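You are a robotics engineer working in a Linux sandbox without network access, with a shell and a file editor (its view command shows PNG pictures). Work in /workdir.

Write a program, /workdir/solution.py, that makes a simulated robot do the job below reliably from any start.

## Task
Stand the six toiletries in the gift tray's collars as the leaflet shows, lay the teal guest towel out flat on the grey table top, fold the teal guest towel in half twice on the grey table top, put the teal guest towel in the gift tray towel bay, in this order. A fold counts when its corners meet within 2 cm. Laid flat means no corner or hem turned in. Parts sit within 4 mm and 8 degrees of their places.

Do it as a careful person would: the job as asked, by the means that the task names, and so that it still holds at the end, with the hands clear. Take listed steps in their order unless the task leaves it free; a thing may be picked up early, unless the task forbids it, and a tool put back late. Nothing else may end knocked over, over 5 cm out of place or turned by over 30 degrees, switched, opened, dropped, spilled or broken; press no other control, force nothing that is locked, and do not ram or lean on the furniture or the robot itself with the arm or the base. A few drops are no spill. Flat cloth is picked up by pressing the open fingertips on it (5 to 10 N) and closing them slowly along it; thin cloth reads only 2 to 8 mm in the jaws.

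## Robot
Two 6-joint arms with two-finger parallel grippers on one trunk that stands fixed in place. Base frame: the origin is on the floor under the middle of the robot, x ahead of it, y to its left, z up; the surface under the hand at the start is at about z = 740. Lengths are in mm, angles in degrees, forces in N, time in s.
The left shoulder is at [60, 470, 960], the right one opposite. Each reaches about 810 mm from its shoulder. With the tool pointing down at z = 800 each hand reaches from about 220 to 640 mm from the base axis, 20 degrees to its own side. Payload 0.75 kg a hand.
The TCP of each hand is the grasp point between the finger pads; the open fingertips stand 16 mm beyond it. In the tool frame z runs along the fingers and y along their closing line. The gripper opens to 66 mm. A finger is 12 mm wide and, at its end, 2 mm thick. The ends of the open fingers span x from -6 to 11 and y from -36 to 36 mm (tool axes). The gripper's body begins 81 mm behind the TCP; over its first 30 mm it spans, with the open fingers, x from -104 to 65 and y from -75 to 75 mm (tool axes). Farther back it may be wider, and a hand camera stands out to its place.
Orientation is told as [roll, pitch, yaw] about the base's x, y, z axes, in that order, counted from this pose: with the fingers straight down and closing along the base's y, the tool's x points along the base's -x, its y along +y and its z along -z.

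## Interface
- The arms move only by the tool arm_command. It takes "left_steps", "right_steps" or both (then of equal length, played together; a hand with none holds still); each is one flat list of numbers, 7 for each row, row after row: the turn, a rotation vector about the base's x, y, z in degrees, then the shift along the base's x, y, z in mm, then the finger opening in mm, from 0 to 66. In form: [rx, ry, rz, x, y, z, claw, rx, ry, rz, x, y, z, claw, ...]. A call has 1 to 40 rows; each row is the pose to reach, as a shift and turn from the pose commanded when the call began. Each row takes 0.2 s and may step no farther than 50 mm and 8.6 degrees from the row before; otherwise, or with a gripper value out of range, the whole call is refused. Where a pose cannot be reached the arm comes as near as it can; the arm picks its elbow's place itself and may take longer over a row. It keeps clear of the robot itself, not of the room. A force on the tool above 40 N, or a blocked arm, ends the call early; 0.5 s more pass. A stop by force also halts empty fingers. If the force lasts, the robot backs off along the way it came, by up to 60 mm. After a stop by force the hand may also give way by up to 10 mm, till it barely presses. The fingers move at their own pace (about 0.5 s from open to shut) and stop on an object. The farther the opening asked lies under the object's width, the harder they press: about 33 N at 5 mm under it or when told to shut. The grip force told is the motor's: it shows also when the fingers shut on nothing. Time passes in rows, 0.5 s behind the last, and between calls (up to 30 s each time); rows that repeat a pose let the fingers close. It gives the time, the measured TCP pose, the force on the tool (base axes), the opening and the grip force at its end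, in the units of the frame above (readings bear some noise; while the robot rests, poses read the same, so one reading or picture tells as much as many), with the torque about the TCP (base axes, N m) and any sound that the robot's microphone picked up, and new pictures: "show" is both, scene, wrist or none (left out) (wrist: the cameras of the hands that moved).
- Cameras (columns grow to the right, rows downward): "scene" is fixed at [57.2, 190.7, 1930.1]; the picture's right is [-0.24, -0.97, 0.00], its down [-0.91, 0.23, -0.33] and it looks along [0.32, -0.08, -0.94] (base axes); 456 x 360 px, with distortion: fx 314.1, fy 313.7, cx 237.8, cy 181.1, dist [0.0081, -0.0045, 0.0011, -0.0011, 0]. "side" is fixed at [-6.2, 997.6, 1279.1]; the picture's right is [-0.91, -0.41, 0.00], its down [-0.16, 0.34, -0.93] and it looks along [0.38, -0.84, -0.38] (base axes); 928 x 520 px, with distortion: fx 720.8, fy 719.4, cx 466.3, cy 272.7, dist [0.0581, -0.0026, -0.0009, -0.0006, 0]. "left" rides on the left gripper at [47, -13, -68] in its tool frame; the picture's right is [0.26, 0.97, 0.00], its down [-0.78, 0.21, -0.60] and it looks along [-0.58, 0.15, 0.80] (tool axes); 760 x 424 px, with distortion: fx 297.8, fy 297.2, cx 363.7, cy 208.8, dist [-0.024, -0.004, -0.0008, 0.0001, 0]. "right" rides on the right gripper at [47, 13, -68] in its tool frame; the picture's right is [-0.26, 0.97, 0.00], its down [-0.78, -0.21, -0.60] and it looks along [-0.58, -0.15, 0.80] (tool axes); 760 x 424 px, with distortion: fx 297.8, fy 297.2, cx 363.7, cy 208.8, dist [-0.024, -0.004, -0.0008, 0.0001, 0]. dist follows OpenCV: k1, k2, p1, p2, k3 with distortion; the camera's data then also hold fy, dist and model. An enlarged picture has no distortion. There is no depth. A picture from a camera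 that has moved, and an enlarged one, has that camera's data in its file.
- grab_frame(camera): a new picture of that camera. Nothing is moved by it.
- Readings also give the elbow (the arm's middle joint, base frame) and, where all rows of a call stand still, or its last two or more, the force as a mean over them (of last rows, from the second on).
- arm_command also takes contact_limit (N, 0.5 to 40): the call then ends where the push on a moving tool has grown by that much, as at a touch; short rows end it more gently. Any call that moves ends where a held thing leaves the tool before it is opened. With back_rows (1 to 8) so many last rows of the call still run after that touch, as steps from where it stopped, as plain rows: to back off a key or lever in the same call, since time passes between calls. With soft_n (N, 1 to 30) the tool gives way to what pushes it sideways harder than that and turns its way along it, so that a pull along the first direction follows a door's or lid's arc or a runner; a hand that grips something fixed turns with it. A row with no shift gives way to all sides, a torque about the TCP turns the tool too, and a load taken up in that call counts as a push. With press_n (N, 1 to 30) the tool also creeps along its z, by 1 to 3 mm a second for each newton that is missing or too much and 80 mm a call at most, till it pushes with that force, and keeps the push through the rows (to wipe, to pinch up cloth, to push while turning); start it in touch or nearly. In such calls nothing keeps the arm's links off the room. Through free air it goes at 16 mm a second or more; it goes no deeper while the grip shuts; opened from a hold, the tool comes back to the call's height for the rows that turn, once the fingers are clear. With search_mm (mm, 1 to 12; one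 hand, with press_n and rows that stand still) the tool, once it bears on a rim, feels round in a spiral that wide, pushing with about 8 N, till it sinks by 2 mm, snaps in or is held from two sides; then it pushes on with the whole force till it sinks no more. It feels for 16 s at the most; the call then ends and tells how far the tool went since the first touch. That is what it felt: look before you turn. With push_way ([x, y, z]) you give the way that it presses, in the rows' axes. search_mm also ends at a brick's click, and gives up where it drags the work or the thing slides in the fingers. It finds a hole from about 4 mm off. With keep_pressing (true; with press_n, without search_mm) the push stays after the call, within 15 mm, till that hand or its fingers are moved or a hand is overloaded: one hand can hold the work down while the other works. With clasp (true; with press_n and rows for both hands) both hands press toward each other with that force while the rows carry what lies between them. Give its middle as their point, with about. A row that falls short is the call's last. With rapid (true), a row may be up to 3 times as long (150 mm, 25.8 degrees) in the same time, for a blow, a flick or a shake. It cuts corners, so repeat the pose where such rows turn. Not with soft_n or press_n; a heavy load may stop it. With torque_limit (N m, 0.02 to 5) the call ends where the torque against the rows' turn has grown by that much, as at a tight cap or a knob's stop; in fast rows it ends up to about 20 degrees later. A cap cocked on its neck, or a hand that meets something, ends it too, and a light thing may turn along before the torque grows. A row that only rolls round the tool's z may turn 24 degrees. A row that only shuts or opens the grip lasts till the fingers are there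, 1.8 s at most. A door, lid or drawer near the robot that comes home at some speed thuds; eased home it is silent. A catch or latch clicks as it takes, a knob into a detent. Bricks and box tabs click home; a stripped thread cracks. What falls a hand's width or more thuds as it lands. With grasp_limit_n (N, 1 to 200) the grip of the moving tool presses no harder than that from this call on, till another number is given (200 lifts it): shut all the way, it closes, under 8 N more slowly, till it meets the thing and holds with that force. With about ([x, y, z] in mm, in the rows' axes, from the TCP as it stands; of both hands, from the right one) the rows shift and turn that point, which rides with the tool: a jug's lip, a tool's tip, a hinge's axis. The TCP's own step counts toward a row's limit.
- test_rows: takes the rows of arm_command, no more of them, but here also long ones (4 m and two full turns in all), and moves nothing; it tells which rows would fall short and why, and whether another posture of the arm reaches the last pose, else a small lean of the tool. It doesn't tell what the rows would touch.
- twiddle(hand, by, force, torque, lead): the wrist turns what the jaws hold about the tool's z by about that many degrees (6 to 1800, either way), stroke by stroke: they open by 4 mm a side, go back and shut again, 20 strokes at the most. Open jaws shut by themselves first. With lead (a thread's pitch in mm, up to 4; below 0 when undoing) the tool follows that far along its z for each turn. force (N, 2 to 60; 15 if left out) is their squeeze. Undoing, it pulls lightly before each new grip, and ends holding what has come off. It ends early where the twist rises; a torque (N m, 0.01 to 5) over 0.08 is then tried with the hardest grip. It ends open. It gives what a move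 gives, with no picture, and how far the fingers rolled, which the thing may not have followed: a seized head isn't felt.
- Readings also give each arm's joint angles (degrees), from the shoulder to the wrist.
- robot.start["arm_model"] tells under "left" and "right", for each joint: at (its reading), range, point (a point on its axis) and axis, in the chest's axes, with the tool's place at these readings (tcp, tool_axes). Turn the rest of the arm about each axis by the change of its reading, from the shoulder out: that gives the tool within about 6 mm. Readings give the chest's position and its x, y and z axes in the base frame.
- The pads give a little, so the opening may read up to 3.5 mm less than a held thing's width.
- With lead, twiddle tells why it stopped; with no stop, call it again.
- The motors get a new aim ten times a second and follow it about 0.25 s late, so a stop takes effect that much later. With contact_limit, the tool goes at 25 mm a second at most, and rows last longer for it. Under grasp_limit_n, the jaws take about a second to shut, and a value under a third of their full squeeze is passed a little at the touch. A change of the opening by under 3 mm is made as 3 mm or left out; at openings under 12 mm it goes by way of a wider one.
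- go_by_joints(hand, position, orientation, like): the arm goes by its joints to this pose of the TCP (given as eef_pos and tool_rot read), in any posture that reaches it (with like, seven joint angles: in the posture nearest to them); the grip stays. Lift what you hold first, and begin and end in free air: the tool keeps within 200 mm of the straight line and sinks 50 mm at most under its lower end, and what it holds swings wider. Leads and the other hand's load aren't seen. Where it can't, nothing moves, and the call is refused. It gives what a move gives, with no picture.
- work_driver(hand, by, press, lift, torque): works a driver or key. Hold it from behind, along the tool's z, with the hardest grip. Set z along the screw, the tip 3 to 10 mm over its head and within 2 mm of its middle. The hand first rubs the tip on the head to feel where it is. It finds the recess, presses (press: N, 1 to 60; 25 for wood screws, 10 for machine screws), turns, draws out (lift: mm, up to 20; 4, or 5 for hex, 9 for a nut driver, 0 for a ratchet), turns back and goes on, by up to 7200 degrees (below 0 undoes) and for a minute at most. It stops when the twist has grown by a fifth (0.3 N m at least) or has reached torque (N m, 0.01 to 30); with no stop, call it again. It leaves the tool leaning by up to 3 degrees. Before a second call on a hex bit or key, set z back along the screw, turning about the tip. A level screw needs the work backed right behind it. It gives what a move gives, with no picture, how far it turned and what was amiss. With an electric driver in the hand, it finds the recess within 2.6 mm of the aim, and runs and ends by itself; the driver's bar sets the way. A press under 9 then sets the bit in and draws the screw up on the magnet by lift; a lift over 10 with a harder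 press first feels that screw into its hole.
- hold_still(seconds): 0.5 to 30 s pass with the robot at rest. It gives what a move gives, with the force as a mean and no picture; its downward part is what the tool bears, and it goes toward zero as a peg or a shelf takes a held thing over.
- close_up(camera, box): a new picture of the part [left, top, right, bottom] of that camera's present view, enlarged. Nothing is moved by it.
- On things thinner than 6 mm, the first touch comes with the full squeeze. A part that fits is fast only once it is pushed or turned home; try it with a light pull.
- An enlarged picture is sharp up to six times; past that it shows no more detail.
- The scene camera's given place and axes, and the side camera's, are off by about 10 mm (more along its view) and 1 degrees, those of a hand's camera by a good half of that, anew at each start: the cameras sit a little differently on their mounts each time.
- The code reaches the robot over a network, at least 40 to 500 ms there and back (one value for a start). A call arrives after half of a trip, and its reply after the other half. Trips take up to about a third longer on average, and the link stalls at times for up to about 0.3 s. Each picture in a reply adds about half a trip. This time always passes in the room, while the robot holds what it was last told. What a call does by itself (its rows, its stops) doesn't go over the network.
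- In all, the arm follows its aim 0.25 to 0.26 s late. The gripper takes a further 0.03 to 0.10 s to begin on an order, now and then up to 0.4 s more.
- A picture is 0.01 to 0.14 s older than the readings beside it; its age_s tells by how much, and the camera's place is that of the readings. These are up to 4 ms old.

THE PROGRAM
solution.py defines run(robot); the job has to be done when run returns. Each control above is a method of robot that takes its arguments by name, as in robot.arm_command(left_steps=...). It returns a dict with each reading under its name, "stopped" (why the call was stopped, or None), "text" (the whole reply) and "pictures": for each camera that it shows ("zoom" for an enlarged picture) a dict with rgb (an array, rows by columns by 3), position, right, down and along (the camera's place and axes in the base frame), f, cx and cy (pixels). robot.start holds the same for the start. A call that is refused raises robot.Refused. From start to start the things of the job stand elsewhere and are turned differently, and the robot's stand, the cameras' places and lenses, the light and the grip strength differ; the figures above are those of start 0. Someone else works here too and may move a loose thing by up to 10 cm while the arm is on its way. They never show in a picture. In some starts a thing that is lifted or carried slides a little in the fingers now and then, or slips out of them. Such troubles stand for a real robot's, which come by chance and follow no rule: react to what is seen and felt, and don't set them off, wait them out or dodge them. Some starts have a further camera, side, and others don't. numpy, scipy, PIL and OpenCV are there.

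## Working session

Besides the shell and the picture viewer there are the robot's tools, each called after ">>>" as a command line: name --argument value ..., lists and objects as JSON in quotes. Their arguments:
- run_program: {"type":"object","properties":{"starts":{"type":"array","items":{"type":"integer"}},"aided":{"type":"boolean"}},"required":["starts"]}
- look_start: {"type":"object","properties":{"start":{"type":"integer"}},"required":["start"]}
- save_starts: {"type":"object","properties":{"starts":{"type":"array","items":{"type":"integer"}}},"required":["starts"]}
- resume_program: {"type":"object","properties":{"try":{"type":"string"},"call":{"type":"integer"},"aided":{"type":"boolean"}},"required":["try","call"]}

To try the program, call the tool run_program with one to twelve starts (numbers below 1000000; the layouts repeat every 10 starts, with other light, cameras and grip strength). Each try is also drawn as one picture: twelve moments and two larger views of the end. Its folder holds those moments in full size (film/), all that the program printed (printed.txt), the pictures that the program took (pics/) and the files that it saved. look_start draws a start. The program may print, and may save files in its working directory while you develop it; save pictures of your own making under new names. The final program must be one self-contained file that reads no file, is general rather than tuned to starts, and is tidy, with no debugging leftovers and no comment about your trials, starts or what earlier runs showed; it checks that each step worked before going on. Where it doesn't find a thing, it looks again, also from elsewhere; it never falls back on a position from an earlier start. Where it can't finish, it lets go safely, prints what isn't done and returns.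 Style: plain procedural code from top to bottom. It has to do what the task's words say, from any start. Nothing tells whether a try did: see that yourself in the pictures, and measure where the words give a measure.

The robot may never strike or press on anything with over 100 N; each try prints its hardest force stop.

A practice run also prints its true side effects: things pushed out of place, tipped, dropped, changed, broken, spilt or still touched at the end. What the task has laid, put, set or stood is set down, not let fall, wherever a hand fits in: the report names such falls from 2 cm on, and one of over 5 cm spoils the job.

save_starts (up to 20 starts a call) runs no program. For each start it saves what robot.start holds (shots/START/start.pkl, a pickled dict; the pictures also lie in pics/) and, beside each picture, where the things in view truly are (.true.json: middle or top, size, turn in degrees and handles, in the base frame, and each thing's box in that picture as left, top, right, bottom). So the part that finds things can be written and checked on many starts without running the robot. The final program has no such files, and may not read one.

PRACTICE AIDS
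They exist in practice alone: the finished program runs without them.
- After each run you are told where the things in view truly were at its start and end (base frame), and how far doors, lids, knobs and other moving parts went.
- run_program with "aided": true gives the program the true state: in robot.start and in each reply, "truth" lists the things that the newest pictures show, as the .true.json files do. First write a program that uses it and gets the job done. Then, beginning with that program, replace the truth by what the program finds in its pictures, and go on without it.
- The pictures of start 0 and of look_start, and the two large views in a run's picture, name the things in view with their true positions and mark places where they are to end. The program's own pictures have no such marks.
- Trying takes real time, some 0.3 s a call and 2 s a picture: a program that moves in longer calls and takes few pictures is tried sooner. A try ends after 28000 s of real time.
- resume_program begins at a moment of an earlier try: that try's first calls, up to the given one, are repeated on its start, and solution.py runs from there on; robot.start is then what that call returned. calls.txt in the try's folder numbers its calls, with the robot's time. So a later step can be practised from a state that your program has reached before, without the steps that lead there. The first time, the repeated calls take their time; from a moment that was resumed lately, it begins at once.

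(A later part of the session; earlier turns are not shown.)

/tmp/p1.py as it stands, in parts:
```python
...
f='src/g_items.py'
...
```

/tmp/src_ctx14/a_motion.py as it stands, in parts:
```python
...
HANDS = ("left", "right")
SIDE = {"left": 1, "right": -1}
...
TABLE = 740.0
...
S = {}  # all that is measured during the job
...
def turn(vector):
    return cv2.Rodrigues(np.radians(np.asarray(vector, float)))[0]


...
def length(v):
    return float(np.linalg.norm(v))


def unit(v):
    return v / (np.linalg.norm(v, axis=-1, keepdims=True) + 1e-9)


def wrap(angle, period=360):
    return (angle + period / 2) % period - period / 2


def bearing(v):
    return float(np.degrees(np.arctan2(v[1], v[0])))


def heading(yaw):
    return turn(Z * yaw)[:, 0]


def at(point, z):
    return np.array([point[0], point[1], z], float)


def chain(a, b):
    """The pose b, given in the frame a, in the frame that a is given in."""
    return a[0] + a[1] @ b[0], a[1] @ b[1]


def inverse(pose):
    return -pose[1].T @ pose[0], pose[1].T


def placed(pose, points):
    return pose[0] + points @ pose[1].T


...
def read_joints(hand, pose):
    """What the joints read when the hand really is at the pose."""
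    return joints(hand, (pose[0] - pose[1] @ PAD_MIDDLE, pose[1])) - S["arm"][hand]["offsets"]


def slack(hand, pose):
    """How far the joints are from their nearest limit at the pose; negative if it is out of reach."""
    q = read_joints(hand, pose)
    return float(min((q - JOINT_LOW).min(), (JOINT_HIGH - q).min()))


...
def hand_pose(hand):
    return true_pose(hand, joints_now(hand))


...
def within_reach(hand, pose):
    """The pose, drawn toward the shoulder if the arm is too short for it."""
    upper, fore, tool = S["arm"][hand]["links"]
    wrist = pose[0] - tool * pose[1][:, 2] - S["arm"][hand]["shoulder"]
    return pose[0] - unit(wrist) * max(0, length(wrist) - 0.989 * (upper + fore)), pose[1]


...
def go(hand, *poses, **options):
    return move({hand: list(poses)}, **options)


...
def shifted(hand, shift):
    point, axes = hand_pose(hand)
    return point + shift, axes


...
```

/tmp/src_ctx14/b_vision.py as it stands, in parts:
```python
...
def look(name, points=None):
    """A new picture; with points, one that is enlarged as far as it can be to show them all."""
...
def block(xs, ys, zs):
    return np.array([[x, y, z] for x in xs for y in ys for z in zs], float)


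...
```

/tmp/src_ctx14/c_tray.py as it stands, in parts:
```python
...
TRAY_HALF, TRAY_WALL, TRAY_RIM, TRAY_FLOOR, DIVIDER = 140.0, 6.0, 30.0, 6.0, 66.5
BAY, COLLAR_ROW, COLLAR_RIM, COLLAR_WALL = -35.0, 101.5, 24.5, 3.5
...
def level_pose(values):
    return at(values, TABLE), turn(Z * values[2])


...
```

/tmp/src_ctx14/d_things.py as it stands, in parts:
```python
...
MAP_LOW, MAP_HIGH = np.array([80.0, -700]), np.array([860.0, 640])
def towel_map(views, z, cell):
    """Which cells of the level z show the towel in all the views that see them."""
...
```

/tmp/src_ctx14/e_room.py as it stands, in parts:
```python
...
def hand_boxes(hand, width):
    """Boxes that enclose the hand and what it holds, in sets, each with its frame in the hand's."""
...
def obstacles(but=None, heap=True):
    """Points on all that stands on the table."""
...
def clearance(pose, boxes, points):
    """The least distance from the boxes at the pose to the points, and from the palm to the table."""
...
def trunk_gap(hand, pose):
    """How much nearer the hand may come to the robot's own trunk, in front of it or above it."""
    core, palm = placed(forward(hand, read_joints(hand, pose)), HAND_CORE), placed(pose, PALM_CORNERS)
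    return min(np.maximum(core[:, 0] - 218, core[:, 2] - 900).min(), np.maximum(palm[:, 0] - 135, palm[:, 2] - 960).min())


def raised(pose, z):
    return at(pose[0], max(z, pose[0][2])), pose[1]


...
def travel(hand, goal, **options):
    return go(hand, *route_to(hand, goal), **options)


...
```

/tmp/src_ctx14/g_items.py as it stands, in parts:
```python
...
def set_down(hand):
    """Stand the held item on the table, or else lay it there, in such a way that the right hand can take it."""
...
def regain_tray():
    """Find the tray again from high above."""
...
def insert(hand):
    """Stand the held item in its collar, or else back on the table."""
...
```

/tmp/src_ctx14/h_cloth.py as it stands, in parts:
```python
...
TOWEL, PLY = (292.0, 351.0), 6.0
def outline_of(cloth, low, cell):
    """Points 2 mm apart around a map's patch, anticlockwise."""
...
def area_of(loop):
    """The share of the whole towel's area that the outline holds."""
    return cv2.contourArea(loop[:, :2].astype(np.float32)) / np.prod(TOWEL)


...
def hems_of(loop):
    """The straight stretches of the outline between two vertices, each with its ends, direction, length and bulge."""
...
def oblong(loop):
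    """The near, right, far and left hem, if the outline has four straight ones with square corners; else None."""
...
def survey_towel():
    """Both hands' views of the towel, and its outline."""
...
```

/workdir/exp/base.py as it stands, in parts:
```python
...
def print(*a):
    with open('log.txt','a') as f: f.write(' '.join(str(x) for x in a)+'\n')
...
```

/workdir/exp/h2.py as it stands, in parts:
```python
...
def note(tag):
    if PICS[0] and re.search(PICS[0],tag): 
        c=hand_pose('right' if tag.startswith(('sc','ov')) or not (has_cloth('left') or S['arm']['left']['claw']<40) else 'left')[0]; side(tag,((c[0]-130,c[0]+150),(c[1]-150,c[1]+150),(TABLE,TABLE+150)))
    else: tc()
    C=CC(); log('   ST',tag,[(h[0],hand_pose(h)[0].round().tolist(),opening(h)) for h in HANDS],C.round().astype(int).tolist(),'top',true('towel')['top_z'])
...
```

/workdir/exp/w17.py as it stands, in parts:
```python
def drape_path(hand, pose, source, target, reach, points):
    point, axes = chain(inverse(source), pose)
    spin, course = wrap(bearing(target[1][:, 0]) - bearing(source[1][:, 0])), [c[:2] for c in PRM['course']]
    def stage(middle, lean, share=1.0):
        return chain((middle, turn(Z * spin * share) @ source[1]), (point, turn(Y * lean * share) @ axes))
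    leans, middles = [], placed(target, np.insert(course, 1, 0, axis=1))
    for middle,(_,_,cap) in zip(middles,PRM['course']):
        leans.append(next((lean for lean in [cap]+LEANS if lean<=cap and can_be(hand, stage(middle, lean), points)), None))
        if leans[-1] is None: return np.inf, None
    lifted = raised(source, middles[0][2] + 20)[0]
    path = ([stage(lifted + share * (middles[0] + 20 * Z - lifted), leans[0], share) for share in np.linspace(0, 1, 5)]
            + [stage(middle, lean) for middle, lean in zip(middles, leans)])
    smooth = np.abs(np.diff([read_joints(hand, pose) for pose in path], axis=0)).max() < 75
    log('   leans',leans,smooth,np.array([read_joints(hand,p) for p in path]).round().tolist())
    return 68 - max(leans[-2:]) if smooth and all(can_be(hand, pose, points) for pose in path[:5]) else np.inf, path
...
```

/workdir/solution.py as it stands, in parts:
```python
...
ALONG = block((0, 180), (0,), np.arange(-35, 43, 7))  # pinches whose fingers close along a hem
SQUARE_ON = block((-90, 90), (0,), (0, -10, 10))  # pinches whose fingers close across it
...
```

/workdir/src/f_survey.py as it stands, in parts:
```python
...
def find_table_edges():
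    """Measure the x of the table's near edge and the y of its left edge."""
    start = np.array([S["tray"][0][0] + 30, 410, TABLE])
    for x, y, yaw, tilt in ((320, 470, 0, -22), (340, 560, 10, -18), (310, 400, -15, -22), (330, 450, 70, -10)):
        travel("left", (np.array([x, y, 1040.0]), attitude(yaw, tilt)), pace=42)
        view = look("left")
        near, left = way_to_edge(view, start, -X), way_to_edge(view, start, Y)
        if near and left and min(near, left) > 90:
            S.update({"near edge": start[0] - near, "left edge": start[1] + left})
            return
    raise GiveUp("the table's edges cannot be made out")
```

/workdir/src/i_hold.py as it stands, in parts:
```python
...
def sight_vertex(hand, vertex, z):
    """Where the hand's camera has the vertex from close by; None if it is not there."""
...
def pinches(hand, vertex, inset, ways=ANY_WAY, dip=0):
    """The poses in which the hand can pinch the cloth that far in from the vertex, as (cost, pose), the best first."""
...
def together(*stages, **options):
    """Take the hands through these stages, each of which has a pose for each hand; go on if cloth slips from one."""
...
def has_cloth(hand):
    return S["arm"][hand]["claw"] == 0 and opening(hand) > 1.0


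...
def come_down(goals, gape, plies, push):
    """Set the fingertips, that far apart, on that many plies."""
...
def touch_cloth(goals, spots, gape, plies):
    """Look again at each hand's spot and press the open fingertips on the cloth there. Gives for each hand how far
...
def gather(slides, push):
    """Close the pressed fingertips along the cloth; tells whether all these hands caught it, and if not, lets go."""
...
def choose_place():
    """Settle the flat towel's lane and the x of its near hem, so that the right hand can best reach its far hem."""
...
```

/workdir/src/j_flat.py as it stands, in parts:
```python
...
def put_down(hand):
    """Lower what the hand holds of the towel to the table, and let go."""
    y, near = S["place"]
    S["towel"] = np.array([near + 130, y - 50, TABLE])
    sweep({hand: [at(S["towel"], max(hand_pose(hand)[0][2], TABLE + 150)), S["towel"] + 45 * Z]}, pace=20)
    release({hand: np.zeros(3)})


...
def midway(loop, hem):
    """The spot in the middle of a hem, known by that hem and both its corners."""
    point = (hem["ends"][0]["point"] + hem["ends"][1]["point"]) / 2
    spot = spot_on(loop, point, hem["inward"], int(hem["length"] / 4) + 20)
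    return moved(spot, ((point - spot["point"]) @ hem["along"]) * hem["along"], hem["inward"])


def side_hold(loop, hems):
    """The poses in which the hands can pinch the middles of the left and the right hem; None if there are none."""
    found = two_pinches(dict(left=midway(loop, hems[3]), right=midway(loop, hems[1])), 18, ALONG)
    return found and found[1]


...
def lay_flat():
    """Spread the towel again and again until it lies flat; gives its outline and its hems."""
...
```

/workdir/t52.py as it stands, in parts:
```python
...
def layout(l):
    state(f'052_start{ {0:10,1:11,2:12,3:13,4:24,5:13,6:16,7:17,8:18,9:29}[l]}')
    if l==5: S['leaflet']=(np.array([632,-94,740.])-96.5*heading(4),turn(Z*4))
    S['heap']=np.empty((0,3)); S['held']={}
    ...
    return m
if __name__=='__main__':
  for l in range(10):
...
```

```bash
cd /workdir; cat > src/k_fold.py <<'E'


# ---------------------------------------------------------------- draping cloth that hangs by its crease
# A course lists the stages of the crease as (x in the frame where it is to lie, height, greatest lean of the hand).
# The more the hand leans, the less the plies slide on each other.

LEANS = (68, 60, 52, 44, 36, 28, 22, 14, 0)
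ONTO_TABLE = [(-160, 154, 68), (-100, 124, 68), (-65, 87, 68), (-24, 32, 68), (0, 14, 68)]


def over_edge(distance):
    """The course that lowers the cloth beyond the table's edge, that far off, and draws it in over that edge."""
    start = [(-50, 180, 0), (-50, 60, 0), (10, 40, 22), (50, 30, 44), (130, 30, 60), (220, 30, 60)]
    return [(x - distance, z, lean) for x, z, lean in start] + [(x, 14, 52) for x in np.linspace(290 - distance, 0, 5)]


def can_be(hand, pose, points):
    return slack(hand, pose) > 3 and trunk_gap(hand, pose) > 0 and clearance(pose, hand_boxes(None, 12), points) > 12


def drape_path(hand, pose, source, target, course, points):
    """The poses in which a hand lifts the crease from the frame source, takes it through the course and backs off.
    Gives (cost, poses); the cost is infinite if the arm cannot follow."""
    point, axes = chain(inverse(source), pose)
    spin = wrap(bearing(target[1][:, 0]) - bearing(source[1][:, 0]))

    def stage(middle, lean, share=1.0):
        return chain((middle, turn(Z * spin * share) @ source[1]), (point, turn(Y * lean * share) @ axes))

    leans, middles = [], [placed(target, np.array([x, 0, z])) for x, z, _ in course + [(18, 40, 0)]]
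    for middle, (_, _, most) in zip(middles, course):
        leans.append(next((lean for lean in LEANS if lean <= most and can_be(hand, stage(middle, lean), points)), None))
        if leans[-1] is None:
            return np.inf, None
    lifted = raised(source, middles[0][2] + 20)[0]
    path = ([stage(lifted + share * (middles[0] + 20 * Z - lifted), leans[0], share) for share in np.linspace(0, 1, 5)]
            + [stage(middle, lean) for middle, lean in zip(middles, leans + leans[-1:])])
    smooth = np.abs(np.diff([read_joints(hand, pose) for pose in path], axis=0)).max() < 75
    cost = np.mean([most - lean for (_, _, most), lean in zip(course, leans)])
    return cost if smooth and all(can_be(hand, pose, points) for pose in path[:5]) else np.inf, path


def plan_drape(poses, targets):
    """For hands at these poses, the best of the (cost, frame, course) targets, as (frame, paths); None if there is none."""
    points, best = obstacles(heap=False), (np.inf, None)
    middle = np.mean([point for point, _ in poses.values()], axis=0)
    line = np.cross(Z, poses["left"][0] - poses["right"][0]) if len(poses) > 1 else poses["left"][1][:, 1]
    for cost, target, course in sorted(targets, key=lambda entry: entry[0]):
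        yaw, paths, total = min(bearing(line), bearing(-line), key=lambda yaw: abs(wrap(yaw - bearing(target[1][:, 0])))), {}, cost
        total += abs(wrap(yaw - bearing(target[1][:, 0]))) / 45
        for hand in sorted(poses, reverse=True):
            if total < best[0]:
                more, paths[hand] = drape_path(hand, poses[hand], (middle, turn(Z * yaw)), target, course, points)
                total += more
        best = min(best, (total, (target, paths)), key=lambda entry: entry[0])
    return best[1]


def free_places(yaws, xs, ys, reach, half_width):
    """The frames, of these, at which cloth of that size can be drawn down on the bare table."""
    points = obstacles(heap=False)
    points, corners = points[points[:, 2] < TABLE + 45], block((-reach - 8, 10), (-half_width, half_width), (0,))
    frames = [level_pose(values) for values in block(xs, ys, yaws)]
    return [frame for frame in frames if placed(frame, corners)[:, 0].min() > S["near edge"] + 5
            and not (np.abs(placed(inverse(frame), points)[:, :2] + [reach / 2 + 8, 0]) < [reach / 2 + 32, half_width + 15]).all(1).any()]


def leave_crease(clear):
    """Open the leaning hands with their lower fingers at rest, and take them away by these poses."""
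    ups = {hand: axes[:, 1] * np.sign(axes[2, 1]) for hand, (_, axes) in clear.items()}
    together(*({hand: shifted(hand, 3.7 * row * up) for hand, up in ups.items()} for row in range(1, 5)), widen=8)
    together(clear, {hand: raised(pose, TABLE + 110) for hand, pose in clear.items()}, pace=14)


def drape(target, paths):
    """Follow the paths and let the crease go; tells whether the hands kept it till then."""
    stages = [dict(zip(paths, poses)) for poses in zip(*paths.values())]
    together(*stages[:5], pace=20, rest=6)
    S["towel"] = at(placed(target, -75 * X), TABLE)
    if not all(has_cloth(hand) for hand in paths):
        return False
    note('hangs')
    together(*stages[5:-1], pace=16)
    kept = all(has_cloth(hand) for hand in paths)
    note('laid')
    leave_crease(stages[-1])
    note('free')
    return kept


# ---------------------------------------------------------------- folding

def take_crease(poses, ends, gape, plies):
    """Look closely at each hand's two ends of the cloth, and pinch it up midway between them; tells whether it was caught."""
    goals, push = dict(poses), 4 + 3 * plies
    for hand in HANDS:
        S["arm"][hand]["claw"] = gape
        if hand not in poses:
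            park(hand)
    for i in (0, 1):
        views = {hand: (point + 0.6 * axes[:, 1] * (axes[:, 1] @ (ends[hand][i]["point"] - point)) + 38 * Z, axes)
                 for hand, (point, axes) in poses.items()}
        if i:
            together(views, pace=30)
        for hand in poses:
            if not i:
                travel(hand, within_reach(hand, views[hand]), pace=42)
            seen = sight_vertex(hand, ends[hand][i], TABLE + PLY * (plies - 0.3))
            if seen is None:
                return False
            goals[hand] = goals[hand][0] + (seen - ends[hand][i]["point"]) / 2 + 1.5 * (plies - 1) * Z, goals[hand][1]
    together({hand: raised(goal, TABLE + 40) for hand, goal in goals.items()}, pace=30)
    come_down(goals, gape, plies, push)
    log('   goals',[(h[0],poses[h][0][:2].round(1).tolist(),g[0].round(1).tolist(),hand_pose(h)[0].round(1).tolist()) for h,g in goals.items()])
    note('down')
    return gather({hand: 0 * X for hand in poses}, push)


def fold(poses, ends, gape, plies, targets):
    """Lift the cloth by the line midway between its ends, so that the halves hang together, and draw it down at
    one of the targets. Tells whether it got there."""
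    if not plan_drape(poses, targets) or not take_crease(poses, ends, gape, plies):
        return False
    poses = {hand: hand_pose(hand) for hand in poses}
    if len(poses) > 1:
        taut = 3 * unit(poses["left"][0] - poses["right"][0])
        poses = {hand: (point + SIDE[hand] * taut, axes) for hand, (point, axes) in poses.items()}
    note('pinched')
    together({hand: (point + 45 * Z, axes) for hand, (point, axes) in poses.items()}, pace=12)
    plan = plan_drape(poses, targets)
    log('   plan',plan and (plan[0][0],bearing(plan[0][1][:,0]),[[round(np.degrees(np.arcsin(abs(q[1][2,1])))) for q in p[5:]] for p in plan[1].values()]))
    return bool(plan) and drape(*plan)


def fold_once(loop, hems):
    """Fold the flat towel in half, its long hems on each other; tells whether that was carried through."""
    places = free_places((0, 170, 180, 190), np.arange(335, 456, 15), np.arange(35, 141, 15), 138, 178)
    targets = [(abs(wrap(bearing(axes[:, 0]), 180)) / 4 + length(point - [410, 110, TABLE]) / 30, (point, axes), ONTO_TABLE)
               for point, axes in places]
    return fold(side_hold(loop, hems), dict(left=hems[3]["ends"], right=hems[1]["ends"][::-1]), 40.0, 1, targets)


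def fold_again(loop, hems):
    """Fold the doubled towel end on end, and lay it in line with the towel bay, where the right hand can take its
    crease; tells whether that was carried through."""
    ends, sides = [midway(loop, hem) for hem in hems[1::2]], [midway(loop, hem) for hem in hems[::2]]
    along, middle = unit(ends[1]["point"] - ends[0]["point"]), (sides[0]["point"] + sides[1]["point"]) / 2
    middle += along * (((ends[0]["point"] + ends[1]["point"]) / 2 - middle) @ along)
    park("right")
    options, lane = pinches("left", dict(point=middle, inward=np.cross(along, Z)), 0, ALONG), placed(S["tray"], BAY * X)[0]
    targets = []
    for point, axes in free_places((-90,), lane + np.arange(-90, 61, 30), np.arange(10, 131, 20), 175, 80):
        costs = [min([cost for cost, _ in scoops(dict(point=point + shift, inward=Y))] + [np.inf]) for shift in (12 * X, -12 * X - 20 * Y)]
        targets.append((max(costs) / 2 + abs(point[0] - lane) / 10, (point, axes), over_edge(S["left edge"] - point[1])))
    return bool(options) and fold(dict(left=options[0][1]), dict(left=ends), 60.0, 2, targets)


# ---------------------------------------------------------------- into the tray

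SCOOP_BITE, SCOOP_HEIGHT = 42.0, 18.0  # where the inner finger presses on the four plies


def scoops(spot):
    """The poses in which the right hand can take the folded towel by this spot on its crease, the best first."""
    for dip in (40, 33):
        options = [(cost + 40 - dip, pose) for cost, pose in pinches("right", spot, SCOOP_BITE - 8, SQUARE_ON, dip)]
        if options and pinches("right", spot, SCOOP_BITE - 30, SQUARE_ON[::3], 17):
            return options
    return []


def scoop(spot, axes):
    """Take all four plies by their crease. The hand rolls toward these axes while it closes, so that the outer
    finger stays on the table and gets under the plies. Tells whether they were caught."""
    jaws = unit(axes[:, 1] * [1, 1, 0]) * np.sign(axes[:, 1] @ spot["inward"])
    steepest = np.degrees(np.arcsin(abs(axes[2, 1])))

    def rolled(inner, width):
        dip, hinge = min(np.degrees(np.arcsin(SCOOP_HEIGHT / width)), steepest), np.cross(jaws, Z)
        return inner - turn(hinge * dip) @ jaws * width / 2, turn(hinge * (dip - steepest)) @ axes

    point, start = rolled(spot["point"] + SCOOP_BITE * spot["inward"] + SCOOP_HEIGHT * Z, 62)
    if not touch_cloth(dict(right=(point - 7 * Z, start)), dict(right=spot), 62.0, 4):
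        return False
    note('scoop down')
    inner = hand_pose("right")[0] + 31 * start[:, 1] * np.sign(start[:, 1] @ jaws)
    go("right", *(rolled(inner, width) for width in range(58, 25, -4)), widen=-4, press_n=8, push_way=[0, 0, -1])
    return gather(dict(right=jaws), 8)


def bay_path(pose, way):
    """The poses in which the right hand, from this one, draws the towel that trails behind it from that bearing
    along the table, over the tray's rim and into the towel bay."""
    point, axes = pose
    start = placed(inverse(S["tray"]), point)
    corners = [at(point, TABLE + 18)] + [placed(S["tray"], np.array([BAY, y, z])) for y, z in (
        (max(start[1] - 110, TRAY_HALF + 95), 22), (TRAY_HALF + 90, 22), (TRAY_HALF + 35, 52), (0, 50), (-50, 34), (-70, 24))]
    tail, path = point - 105 * heading(way), [(corners[0], axes)]
    for first, last in zip(corners, corners[1:]):
        for spot in np.linspace(first, last, int(length(last - first) / 30) + 2)[1:]:
            tail = spot - 105 * heading(bearing(spot - tail))
            path.append((spot, turn(Z * wrap(bearing(spot - tail) - way)) @ axes))
    return path
E
cat > t55.py <<'E'
exec(open('t52.py').read().split("if __name__")[0])
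log=print; note=lambda *a:0
def rect(c,a,b):
    m=np.zeros((400,700),bool); m[int((c[0]-a/2-80)/2):int((c[0]+a/2-80)/2),int((c[1]-b/2+700)/2):int((c[1]+b/2+700)/2)]=True; return outline_of(m,MAP_LOW,2.0)
def fold(poses,ends,gape,plies,targets):
    t=time.time(); plan=plan_drape(poses,targets)
    print('   ',len(targets),plan and (plan[0][0][:2],round(bearing(plan[0][1][:,0])),[[round(np.degrees(np.arcsin(abs(q[1][2,1])))) for q in p[5:]] for p in plan[1].values()]),[(round(bearing(-p[1][:,0])),round(np.degrees(np.arccos(-p[1][2,2])))) for p in poses.values()],round(time.time()-t,1)); S['f']=plan and plan[0]; return S['f']
park=lambda h:0
other_hand=lambda h: np.empty((0,3))
def edges():
    S['near edge']=max(S['tray'][0][0]-185,203); S['left edge']=S['tray'][0][1]+1007
if __name__=='__main__':
  for l in range(10):
    layout(l); edges(); choose_place(); y,near=S['place']; print(l,y,near,S['tray'][0]); t=time.time()
    loop=rect((near+146,y),292,351); f=fold_once(loop,oblong(loop))
    if not f: continue
    loop=rect(placed(f,-65*X),146,351); t=time.time(); fold_again(loop,oblong(loop)); f=S['f']; print('   t',round(time.time()-t,1))
    if not f: continue
    pts=obstacles(heap=False)
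    for c,p in scoops(dict(point=f[0]-10*Y,inward=Y)):
        P=bay_path(p,-90); print('    scoop',round(c),round(bearing(-p[1][:,0])),round(np.degrees(np.arcsin(p[1][2,0]))),round(np.degrees(np.arcsin(p[1][2,1]))),[round(min(g(q) for q in P[1:])) for g in (lambda q:slack('right',q),lambda q:trunk_gap('right',q),lambda q:clearance(q,hand_boxes(None,12),pts))],read_joints('right',P[0]).round(),read_joints('right',P[-1]).round())
E
python3 t55.py 2>&1 | sed 's/np.float[0-9]*//g'
```

```text
0 100.0 230.0 [ 354.19 -412.61  740.89]
    162 (array([395., 110.]), 180, [[68, 68, 68, 52, 44, 44], [68, 68, 68, 60, 52, 52]]) [(-90, 0), (90, 7)] 1.3
    28 (array([319.2,  90. ]), -90, [[0, 0, 22, 44, 60, 60, 52, 52, 52, 44, 36, 36]]) [(0, 0)] 0.0
   t 0.4
    scoop 1 0 0 40 [8, 104, 0] [ 59.  63. -27.  49.  24.  20.] [-30.  36.  31.  45.  52. -67.]
    scoop 1 6 8 40 [15, 112, 0] [ 56.  67. -36.  51.  38.  17.] [-27.  40.  23.  35.  59. -57.]
    scoop 2 180 0 -40 [-10, 35, 14] [  60.   63.  -27.   49.   24. -161.] [-31.  36.  31.  45.  52. 112.]
    scoop 4 -174 -8 -40 [-7, 60, 12] [  57.   67.  -35.   51.   38. -164.] [-27.  39.  24.  35.  59. 122.]
1 145.0 236.49301319905499 [ 409.49 -261.57  740.39]
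    122 (array([410., 125.]), 180, [[68, 68, 68, 52, 44, 44], [68, 68, 68, 60, 52, 52]]) [(-90, 0), (90, 7)] 1.3
    35 (array([374.49,  50.  ]), -90, [[0, 0, 22, 44, 60, 60, 52, 52, 52, 44, 14, 14]]) [(0, 0)] 0.1
   t 0.6
    scoop 0 0 0 40 [13, 158, 0] [ 52.  63. -27.  51.  29.  11.] [ -0.  38.  26.  63.  45. -55.]
    scoop 1 6 8 40 [14, 164, 0] [ 49.  68. -37.  50.  44.  12.] [  0.  42.  18.  50.  54. -44.]
2 100.0 230.0 [ 372.16 -409.37  739.59]
    272 (array([410., 110.]), 180, [[68, 68, 68, 52, 44, 44], [68, 68, 68, 60, 52, 52]]) [(-90, 0), (90, 7)] 2.6
    28 (array([337.16,  70.  ]), -90, [[0, 0, 22, 44, 60, 60, 52, 52, 52, 44, 28, 28]]) [(0, 0)] 0.0
   t 0.4
    scoop 0 0 0 40 [10, 108, 0] [ 57.  62. -24.  49.  28.  16.] [-28.  38.  27.  41.  57. -62.]
    scoop 1 6 8 40 [16, 112, 0] [ 54.  66. -33.  50.  43.  15.] [-24.  42.  19.  32.  65. -53.]
3 100.0 230.0 [ 362.77 -315.25  740.82]
    267 (array([410., 110.]), 180, [[68, 68, 68, 52, 44, 44], [68, 68, 68, 60, 52, 52]]) [(-90, 0), (90, 7)] 2.8
    28 (array([327.77,  70.  ]), -90, [[0, 0, 22, 44, 60, 60, 52, 52, 52, 44, 28, 28]]) [(0, 0)] 0.1
   t 0.4
    scoop 0 0 0 40 [9, 109, 0] [ 58.  61. -23.  53.  25.  14.] [-11.  34.  36.  60.  46. -64.]
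    scoop 1 6 8 40 [16, 114, 0] [ 55.  65. -31.  53.  39.  13.] [ -9.  38.  28.  48.  53. -52.]
4 100.0 215.0 [ 368.03 -413.8   741.51]
    118 (array([365.,  35.]), 0, [[68, 68, 68, 52, 44, 44], [68, 68, 68, 60, 44, 44]]) [(-90, 0), (90, 7)] 1.1
    28 (array([333.03,  70.  ]), -90, [[0, 0, 22, 44, 60, 60, 52, 52, 52, 44, 28, 28]]) [(0, 0)] 0.0
   t 0.4
    scoop 0 0 0 40 [12, 94, 0] [ 59.  62. -24.  48.  28.  17.] [-27.  38.  27.  39.  57. -62.]
    scoop 1 6 8 40 [15, 99, 0] [ 56.  66. -33.  48.  42.  16.] [-24.  42.  20.  30.  64. -53.]
    scoop 3 180 0 -40 [-8, 51, 14] [  60.   62.  -24.   48.   27. -164.] [-27.  38.  28.  39.  57. 117.]
5 100.0 215.0 [ 362.77 -315.25  740.82]
    69 (array([365.,  65.]), 0, [[68, 68, 68, 44, 36, 36], [68, 68, 68, 44, 36, 36]]) [(-90, 0), (90, 7)] 0.8
    28 (array([327.77,  70.  ]), -90, [[0, 0, 22, 44, 60, 60, 52, 52, 52, 44, 28, 28]]) [(0, 0)] 0.1
   t 0.5
    scoop 0 0 0 40 [9, 109, 0] [ 58.  61. -23.  53.  25.  14.] [-11.  34.  36.  60.  46. -64.]
    scoop 1 6 8 40 [16, 114, 0] [ 55.  65. -31.  53.  39.  13.] [ -9.  38.  28.  48.  53. -52.]
6 115.0 295.37051314861355 [ 468.37 -312.98  741.31]
    223 (array([410., 110.]), 180, [[68, 68, 68, 52, 44, 44], [68, 68, 68, 60, 52, 52]]) [(-90, 0), (90, 7)] 2.4
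    35 (array([403.37,  10.  ]), -90, [[0, 0, 22, 44, 60, 60, 52, 52, 52, 28, 0, 0]]) [(0, 0)] 0.0
   t 0.5
    scoop 0 0 0 40 [18, 182, 0] [ 48.  61. -23.  52.  33.   4.] [ -6.  44.  12.  50.  54. -47.]
    scoop 1 6 8 40 [13, 187, 0] [ 45.  66. -33.  49.  48.   7.] [ -5.  49.   3.  40.  64. -39.]
7 100.0 241.8907901724936 [ 414.89 -360.51  740.92]
    223 (array([410., 110.]), 180, [[68, 68, 68, 52, 44, 44], [68, 68, 68, 60, 52, 52]]) [(-90, 0), (90, 7)] 2.1
    35 (array([379.89,  50.  ]), -90, [[0, 0, 22, 44, 60, 60, 52, 52, 52, 36, 14, 14]]) [(0, 0)] 0.1
   t 0.5
    scoop 0 0 0 40 [14, 154, 0] [ 53.  63. -28.  48.  31.  11.] [-16.  40.  22.  47.  54. -58.]
    scoop 1 6 8 40 [14, 159, 0] [ 50.  68. -38.  47.  46.  12.] [-14.  44.  14.  37.  62. -48.]
8 100.0 230.0 [ 369.89 -464.39  741.12]
    194 (array([410., 110.]), 180, [[68, 68, 68, 52, 44, 44], [68, 68, 68, 60, 52, 52]]) [(-90, 0), (90, 7)] 1.6
    28 (array([334.9,  70. ]), -90, [[0, 0, 22, 44, 60, 60, 52, 52, 44, 36, 28, 28]]) [(0, 0)] 0.1
   t 0.4
    scoop 0 0 0 40 [11, 108, 0] [ 57.  62. -24.  51.  28.  14.] [-36.  41.  20.  36.  63. -65.]
    scoop 1 6 8 40 [16, 112, 0] [ 54.  66. -33.  52.  43.  13.] [-32.  44.  13.  28.  70. -57.]
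9 100.0 238.5764311822569 [ 411.58 -463.08  740.28]
    264 (array([410., 110.]), 180, [[68, 68, 68, 52, 44, 44], [68, 68, 68, 60, 52, 52]]) [(-90, 0), (90, 7)] 2.3
    35 (array([376.58,  50.  ]), -90, [[0, 0, 22, 44, 60, 60, 52, 52, 36, 28, 14, 14]]) [(0, 0)] 0.1
   t 0.5
    scoop 0 0 0 40 [15, 156, 0] [ 52.  63. -27.  51.  31.  12.] [-32.  44.  12.  38.  64. -59.]
    scoop 1 6 8 40 [14, 160, 0] [ 49.  68. -37.  50.  46.  13.] [-29.  48.   5.  30.  72. -52.]
```

```bash
cd /workdir; python3 - <<'E'
s=open('src/k_fold.py').read()
s=s.replace('''takes it through the course and backs off.
    Gives''','''and takes it through the course.
    Gives''').replace('frame source, and takes','frame source and takes')
s=s.replace('for x, z, _ in course + [(18, 40, 0)]]','for x, z, _ in course]').replace('zip(middles, leans + leans[-1:])','zip(middles, leans)')
a=s.index('def leave_crease'); b=s.index('def drape(')
s=s[:a]+'''def leave_crease(hands, ahead):
    """Open the leaning hands with their leading fingers at rest, and take them off the cloth that trails behind them."""
    poses = {hand: hand_pose(hand) for hand in hands}
    backs = {hand: -axes[:, 1] * np.sign(axes[:, 1] @ ahead) for hand, (_, axes) in poses.items()}
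    together(*({hand: shifted(hand, 3.7 * row * back) for hand, back in backs.items()} for row in range(1, 5)), widen=8)
    together(*({hand: (point + 16 * ahead + height * Z, axes) for hand, (point, axes) in poses.items()} for height in (30, 100)), pace=14)


'''+s[b:]
s=s.replace('together(*stages[5:-1], pace=16)','together(*stages[5:], pace=16)').replace('leave_crease(stages[-1])','leave_crease(paths, target[1][:, 0])')
a=s.index('def bay_path')
s=s[:a]+'''def bay_path(pose, way):
    """The poses in which the right hand, from this one, draws the towel that trails behind it from that bearing
    along the table, over the tray's rim and into the towel bay."""
    point, axes = pose
    start = placed(inverse(S["tray"]), point)[1]
    in_line = np.clip(300, start - 110, start - 30)
    corners = [at(point, TABLE + 18)] + [placed(S["tray"], np.array([BAY - 4, y, z])) for y, z in (
        (in_line, 24), (min(in_line - 30, 270), 56), (0, 52), (-50, 36), (-70, 24))]
    tail, path = point - 105 * heading(way), [(corners[0], axes)]
    for first, last in zip(corners, corners[1:]):
        for spot in np.linspace(first, last, int(length(last - first) / 30) + 2)[1:]:
            tail = spot - 105 * heading(bearing(spot - tail))
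            path.append((spot, turn(Z * wrap(bearing(spot - tail) - way)) @ axes))
    return path


def put_in(loop, hem):
    """Take the folded towel by this hem, its crease, and lay it in the towel bay; tells whether that was carried through."""
    park("left")
    regain_tray()
    spot, way, points = midway(loop, hem), bearing(-hem["inward"]), obstacles(heap=False)

    def margin(pose):
        return min(min(slack("right", here), clearance(here, hand_boxes(None, 12), points) - 1) for here in bay_path(pose, way)[1:])

    options = [pose for _, pose in scoops(spot) if margin(pose) > 0]
    log('   scoops',[(round(c),round(margin(p))) for c,p in scoops(spot)])
    if not options or not scoop(spot, options[0][1]):
        return False
    note('scooped')
    together(*(dict(right=pose) for pose in bay_path(hand_pose("right"), way)), pace=16)
    kept = has_cloth("right")
    note('laid')
    leave_crease(["right"], -S["tray"][1][:, 1])
    S["towel"] = at(placed(S["tray"], BAY * X), TABLE)
    note('free')
    return kept


def lies_in_bay():
    """Whether the towel, seen from above, lies within the towel bay and has the size of a quarter."""
    regain_tray()
    view = look("right")
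    cells = placed(inverse(S["tray"]), np.insert(MAP_LOW + 2.0 * np.argwhere(towel_map([view], TABLE + 28, 2.0)), 2, TABLE, axis=1))
    log('   bay',len(cells)*4/np.prod(TOWEL),len(cells) and (cells.min(0),cells.max(0)))
    return 0.17 < 4 * len(cells) / np.prod(TOWEL) < 0.34 and (np.abs(cells[:, :2] - [BAY, 0]) < [103, 138]).all()
'''
open('src/k_fold.py','w').write(s)
E
cat > src/l_run.py <<'E'


# ---------------------------------------------------------------- the job

def folded_to(loop, width, long):
    """Whether the outline is that of an oblong of this size, with no ply standing out."""
    sides = np.sort(cv2.minAreaRect(loop[:, :2].astype(np.float32))[1]) - sorted((width, long))
    log('   folded_to',sides,area_of(loop) * np.prod(TOWEL) / (width * long))
    return (-22 < sides).all() and (sides < 24).all()


def set_hands_free():
    """Lower and let go what either hand holds, and take both out of the way."""
    for hand in HANDS:
        if hand in S["held"]:
            set_down(hand)
        elif has_cloth(hand):
            put_down(hand)


def fold_and_put_in():
    """Fold the flat towel twice and put it in its bay. What leaves it as it was is tried again; tells whether it is in."""
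    for _ in range(3):
        if fold_once(*lay_flat()):
            break
        set_hands_free()
    S["done"].append(STEPS[1])
    for _ in range(3):
        loop = survey_towel(2)[1]
        hems = oblong(loop)
        if not hems or not folded_to(loop, TOWEL[0] / 2, TOWEL[1]) or fold_again(loop, hems):
            break
        set_hands_free()
    for _ in range(3):
        loop = survey_towel(4)[1]
        creases = [hem for hem in hems_of(loop) if hem["inward"][1] > 0.9]
        if not creases or not folded_to(loop, TOWEL[0] / 2, TOWEL[1] / 2):
            return False
        put_in(loop, creases[0])
        if lies_in_bay():
            return True
    return False
E
sed -i 's/P\[1:\]/P[1:]/' t55.py; python3 t55.py 2>&1 | sed 's/np.float[0-9]*//g' | grep -E "scoop [01]"
```

```text
    scoop 1 0 0 40 [7, 100, 14] [ 59.  63. -27.  49.  24.  20.] [-31.  36.  31.  45.  52. -68.]
    scoop 1 6 8 40 [15, 108, 0] [ 56.  67. -36.  51.  38.  17.] [-27.  39.  24.  35.  59. -58.]
    scoop 0 0 0 40 [11, 151, 14] [ 52.  63. -27.  51.  29.  11.] [ -0.  38.  27.  63.  45. -56.]
    scoop 1 6 8 40 [14, 160, 0] [ 49.  68. -37.  50.  44.  12.] [  0.  42.  19.  51.  54. -44.]
    scoop 0 0 0 40 [9, 102, 13] [ 57.  62. -24.  49.  28.  16.] [-28.  38.  27.  41.  57. -63.]
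    scoop 1 6 8 40 [17, 107, 0] [ 54.  66. -33.  50.  43.  15.] [-25.  41.  20.  32.  64. -53.]
    scoop 0 0 0 40 [8, 107, 14] [ 58.  61. -23.  53.  25.  14.] [-11.  34.  37.  61.  45. -65.]
    scoop 1 6 8 40 [17, 113, 0] [ 55.  65. -31.  53.  39.  13.] [ -9.  37.  29.  48.  53. -53.]
    scoop 0 0 0 40 [11, 93, 13] [ 59.  62. -24.  48.  28.  17.] [-27.  38.  28.  39.  57. -63.]
    scoop 1 6 8 40 [16, 98, 0] [ 56.  66. -33.  48.  42.  16.] [-24.  41.  20.  30.  64. -53.]
    scoop 0 0 0 40 [8, 107, 14] [ 58.  61. -23.  53.  25.  14.] [-11.  34.  37.  61.  45. -65.]
    scoop 1 6 8 40 [17, 113, 0] [ 55.  65. -31.  53.  39.  13.] [ -9.  37.  29.  48.  53. -53.]
    scoop 0 0 0 40 [16, 188, 14] [ 48.  61. -23.  52.  33.   4.] [ -6.  44.  13.  50.  54. -48.]
    scoop 1 6 8 40 [9, 193, 0] [ 45.  66. -33.  49.  48.   7.] [ -5.  48.   4.  40.  64. -39.]
    scoop 0 0 0 40 [13, 149, 13] [ 53.  63. -28.  48.  31.  11.] [-16.  39.  23.  47.  53. -58.]
    scoop 1 6 8 40 [14, 156, 0] [ 50.  68. -38.  47.  46.  12.] [-14.  43.  15.  37.  62. -49.]
    scoop 0 0 0 40 [10, 104, 14] [ 57.  62. -24.  51.  28.  14.] [-36.  40.  21.  36.  62. -66.]
    scoop 1 6 8 40 [16, 108, 0] [ 54.  66. -33.  52.  43.  13.] [-32.  44.  14.  28.  69. -58.]
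    scoop 0 0 0 40 [14, 150, 13] [ 52.  63. -27.  51.  31.  12.] [-32.  44.  13.  38.  63. -59.]
    scoop 1 6 8 40 [14, 156, 0] [ 49.  68. -37.  50.  46.  13.] [-29.  48.   6.  30.  71. -52.]
```

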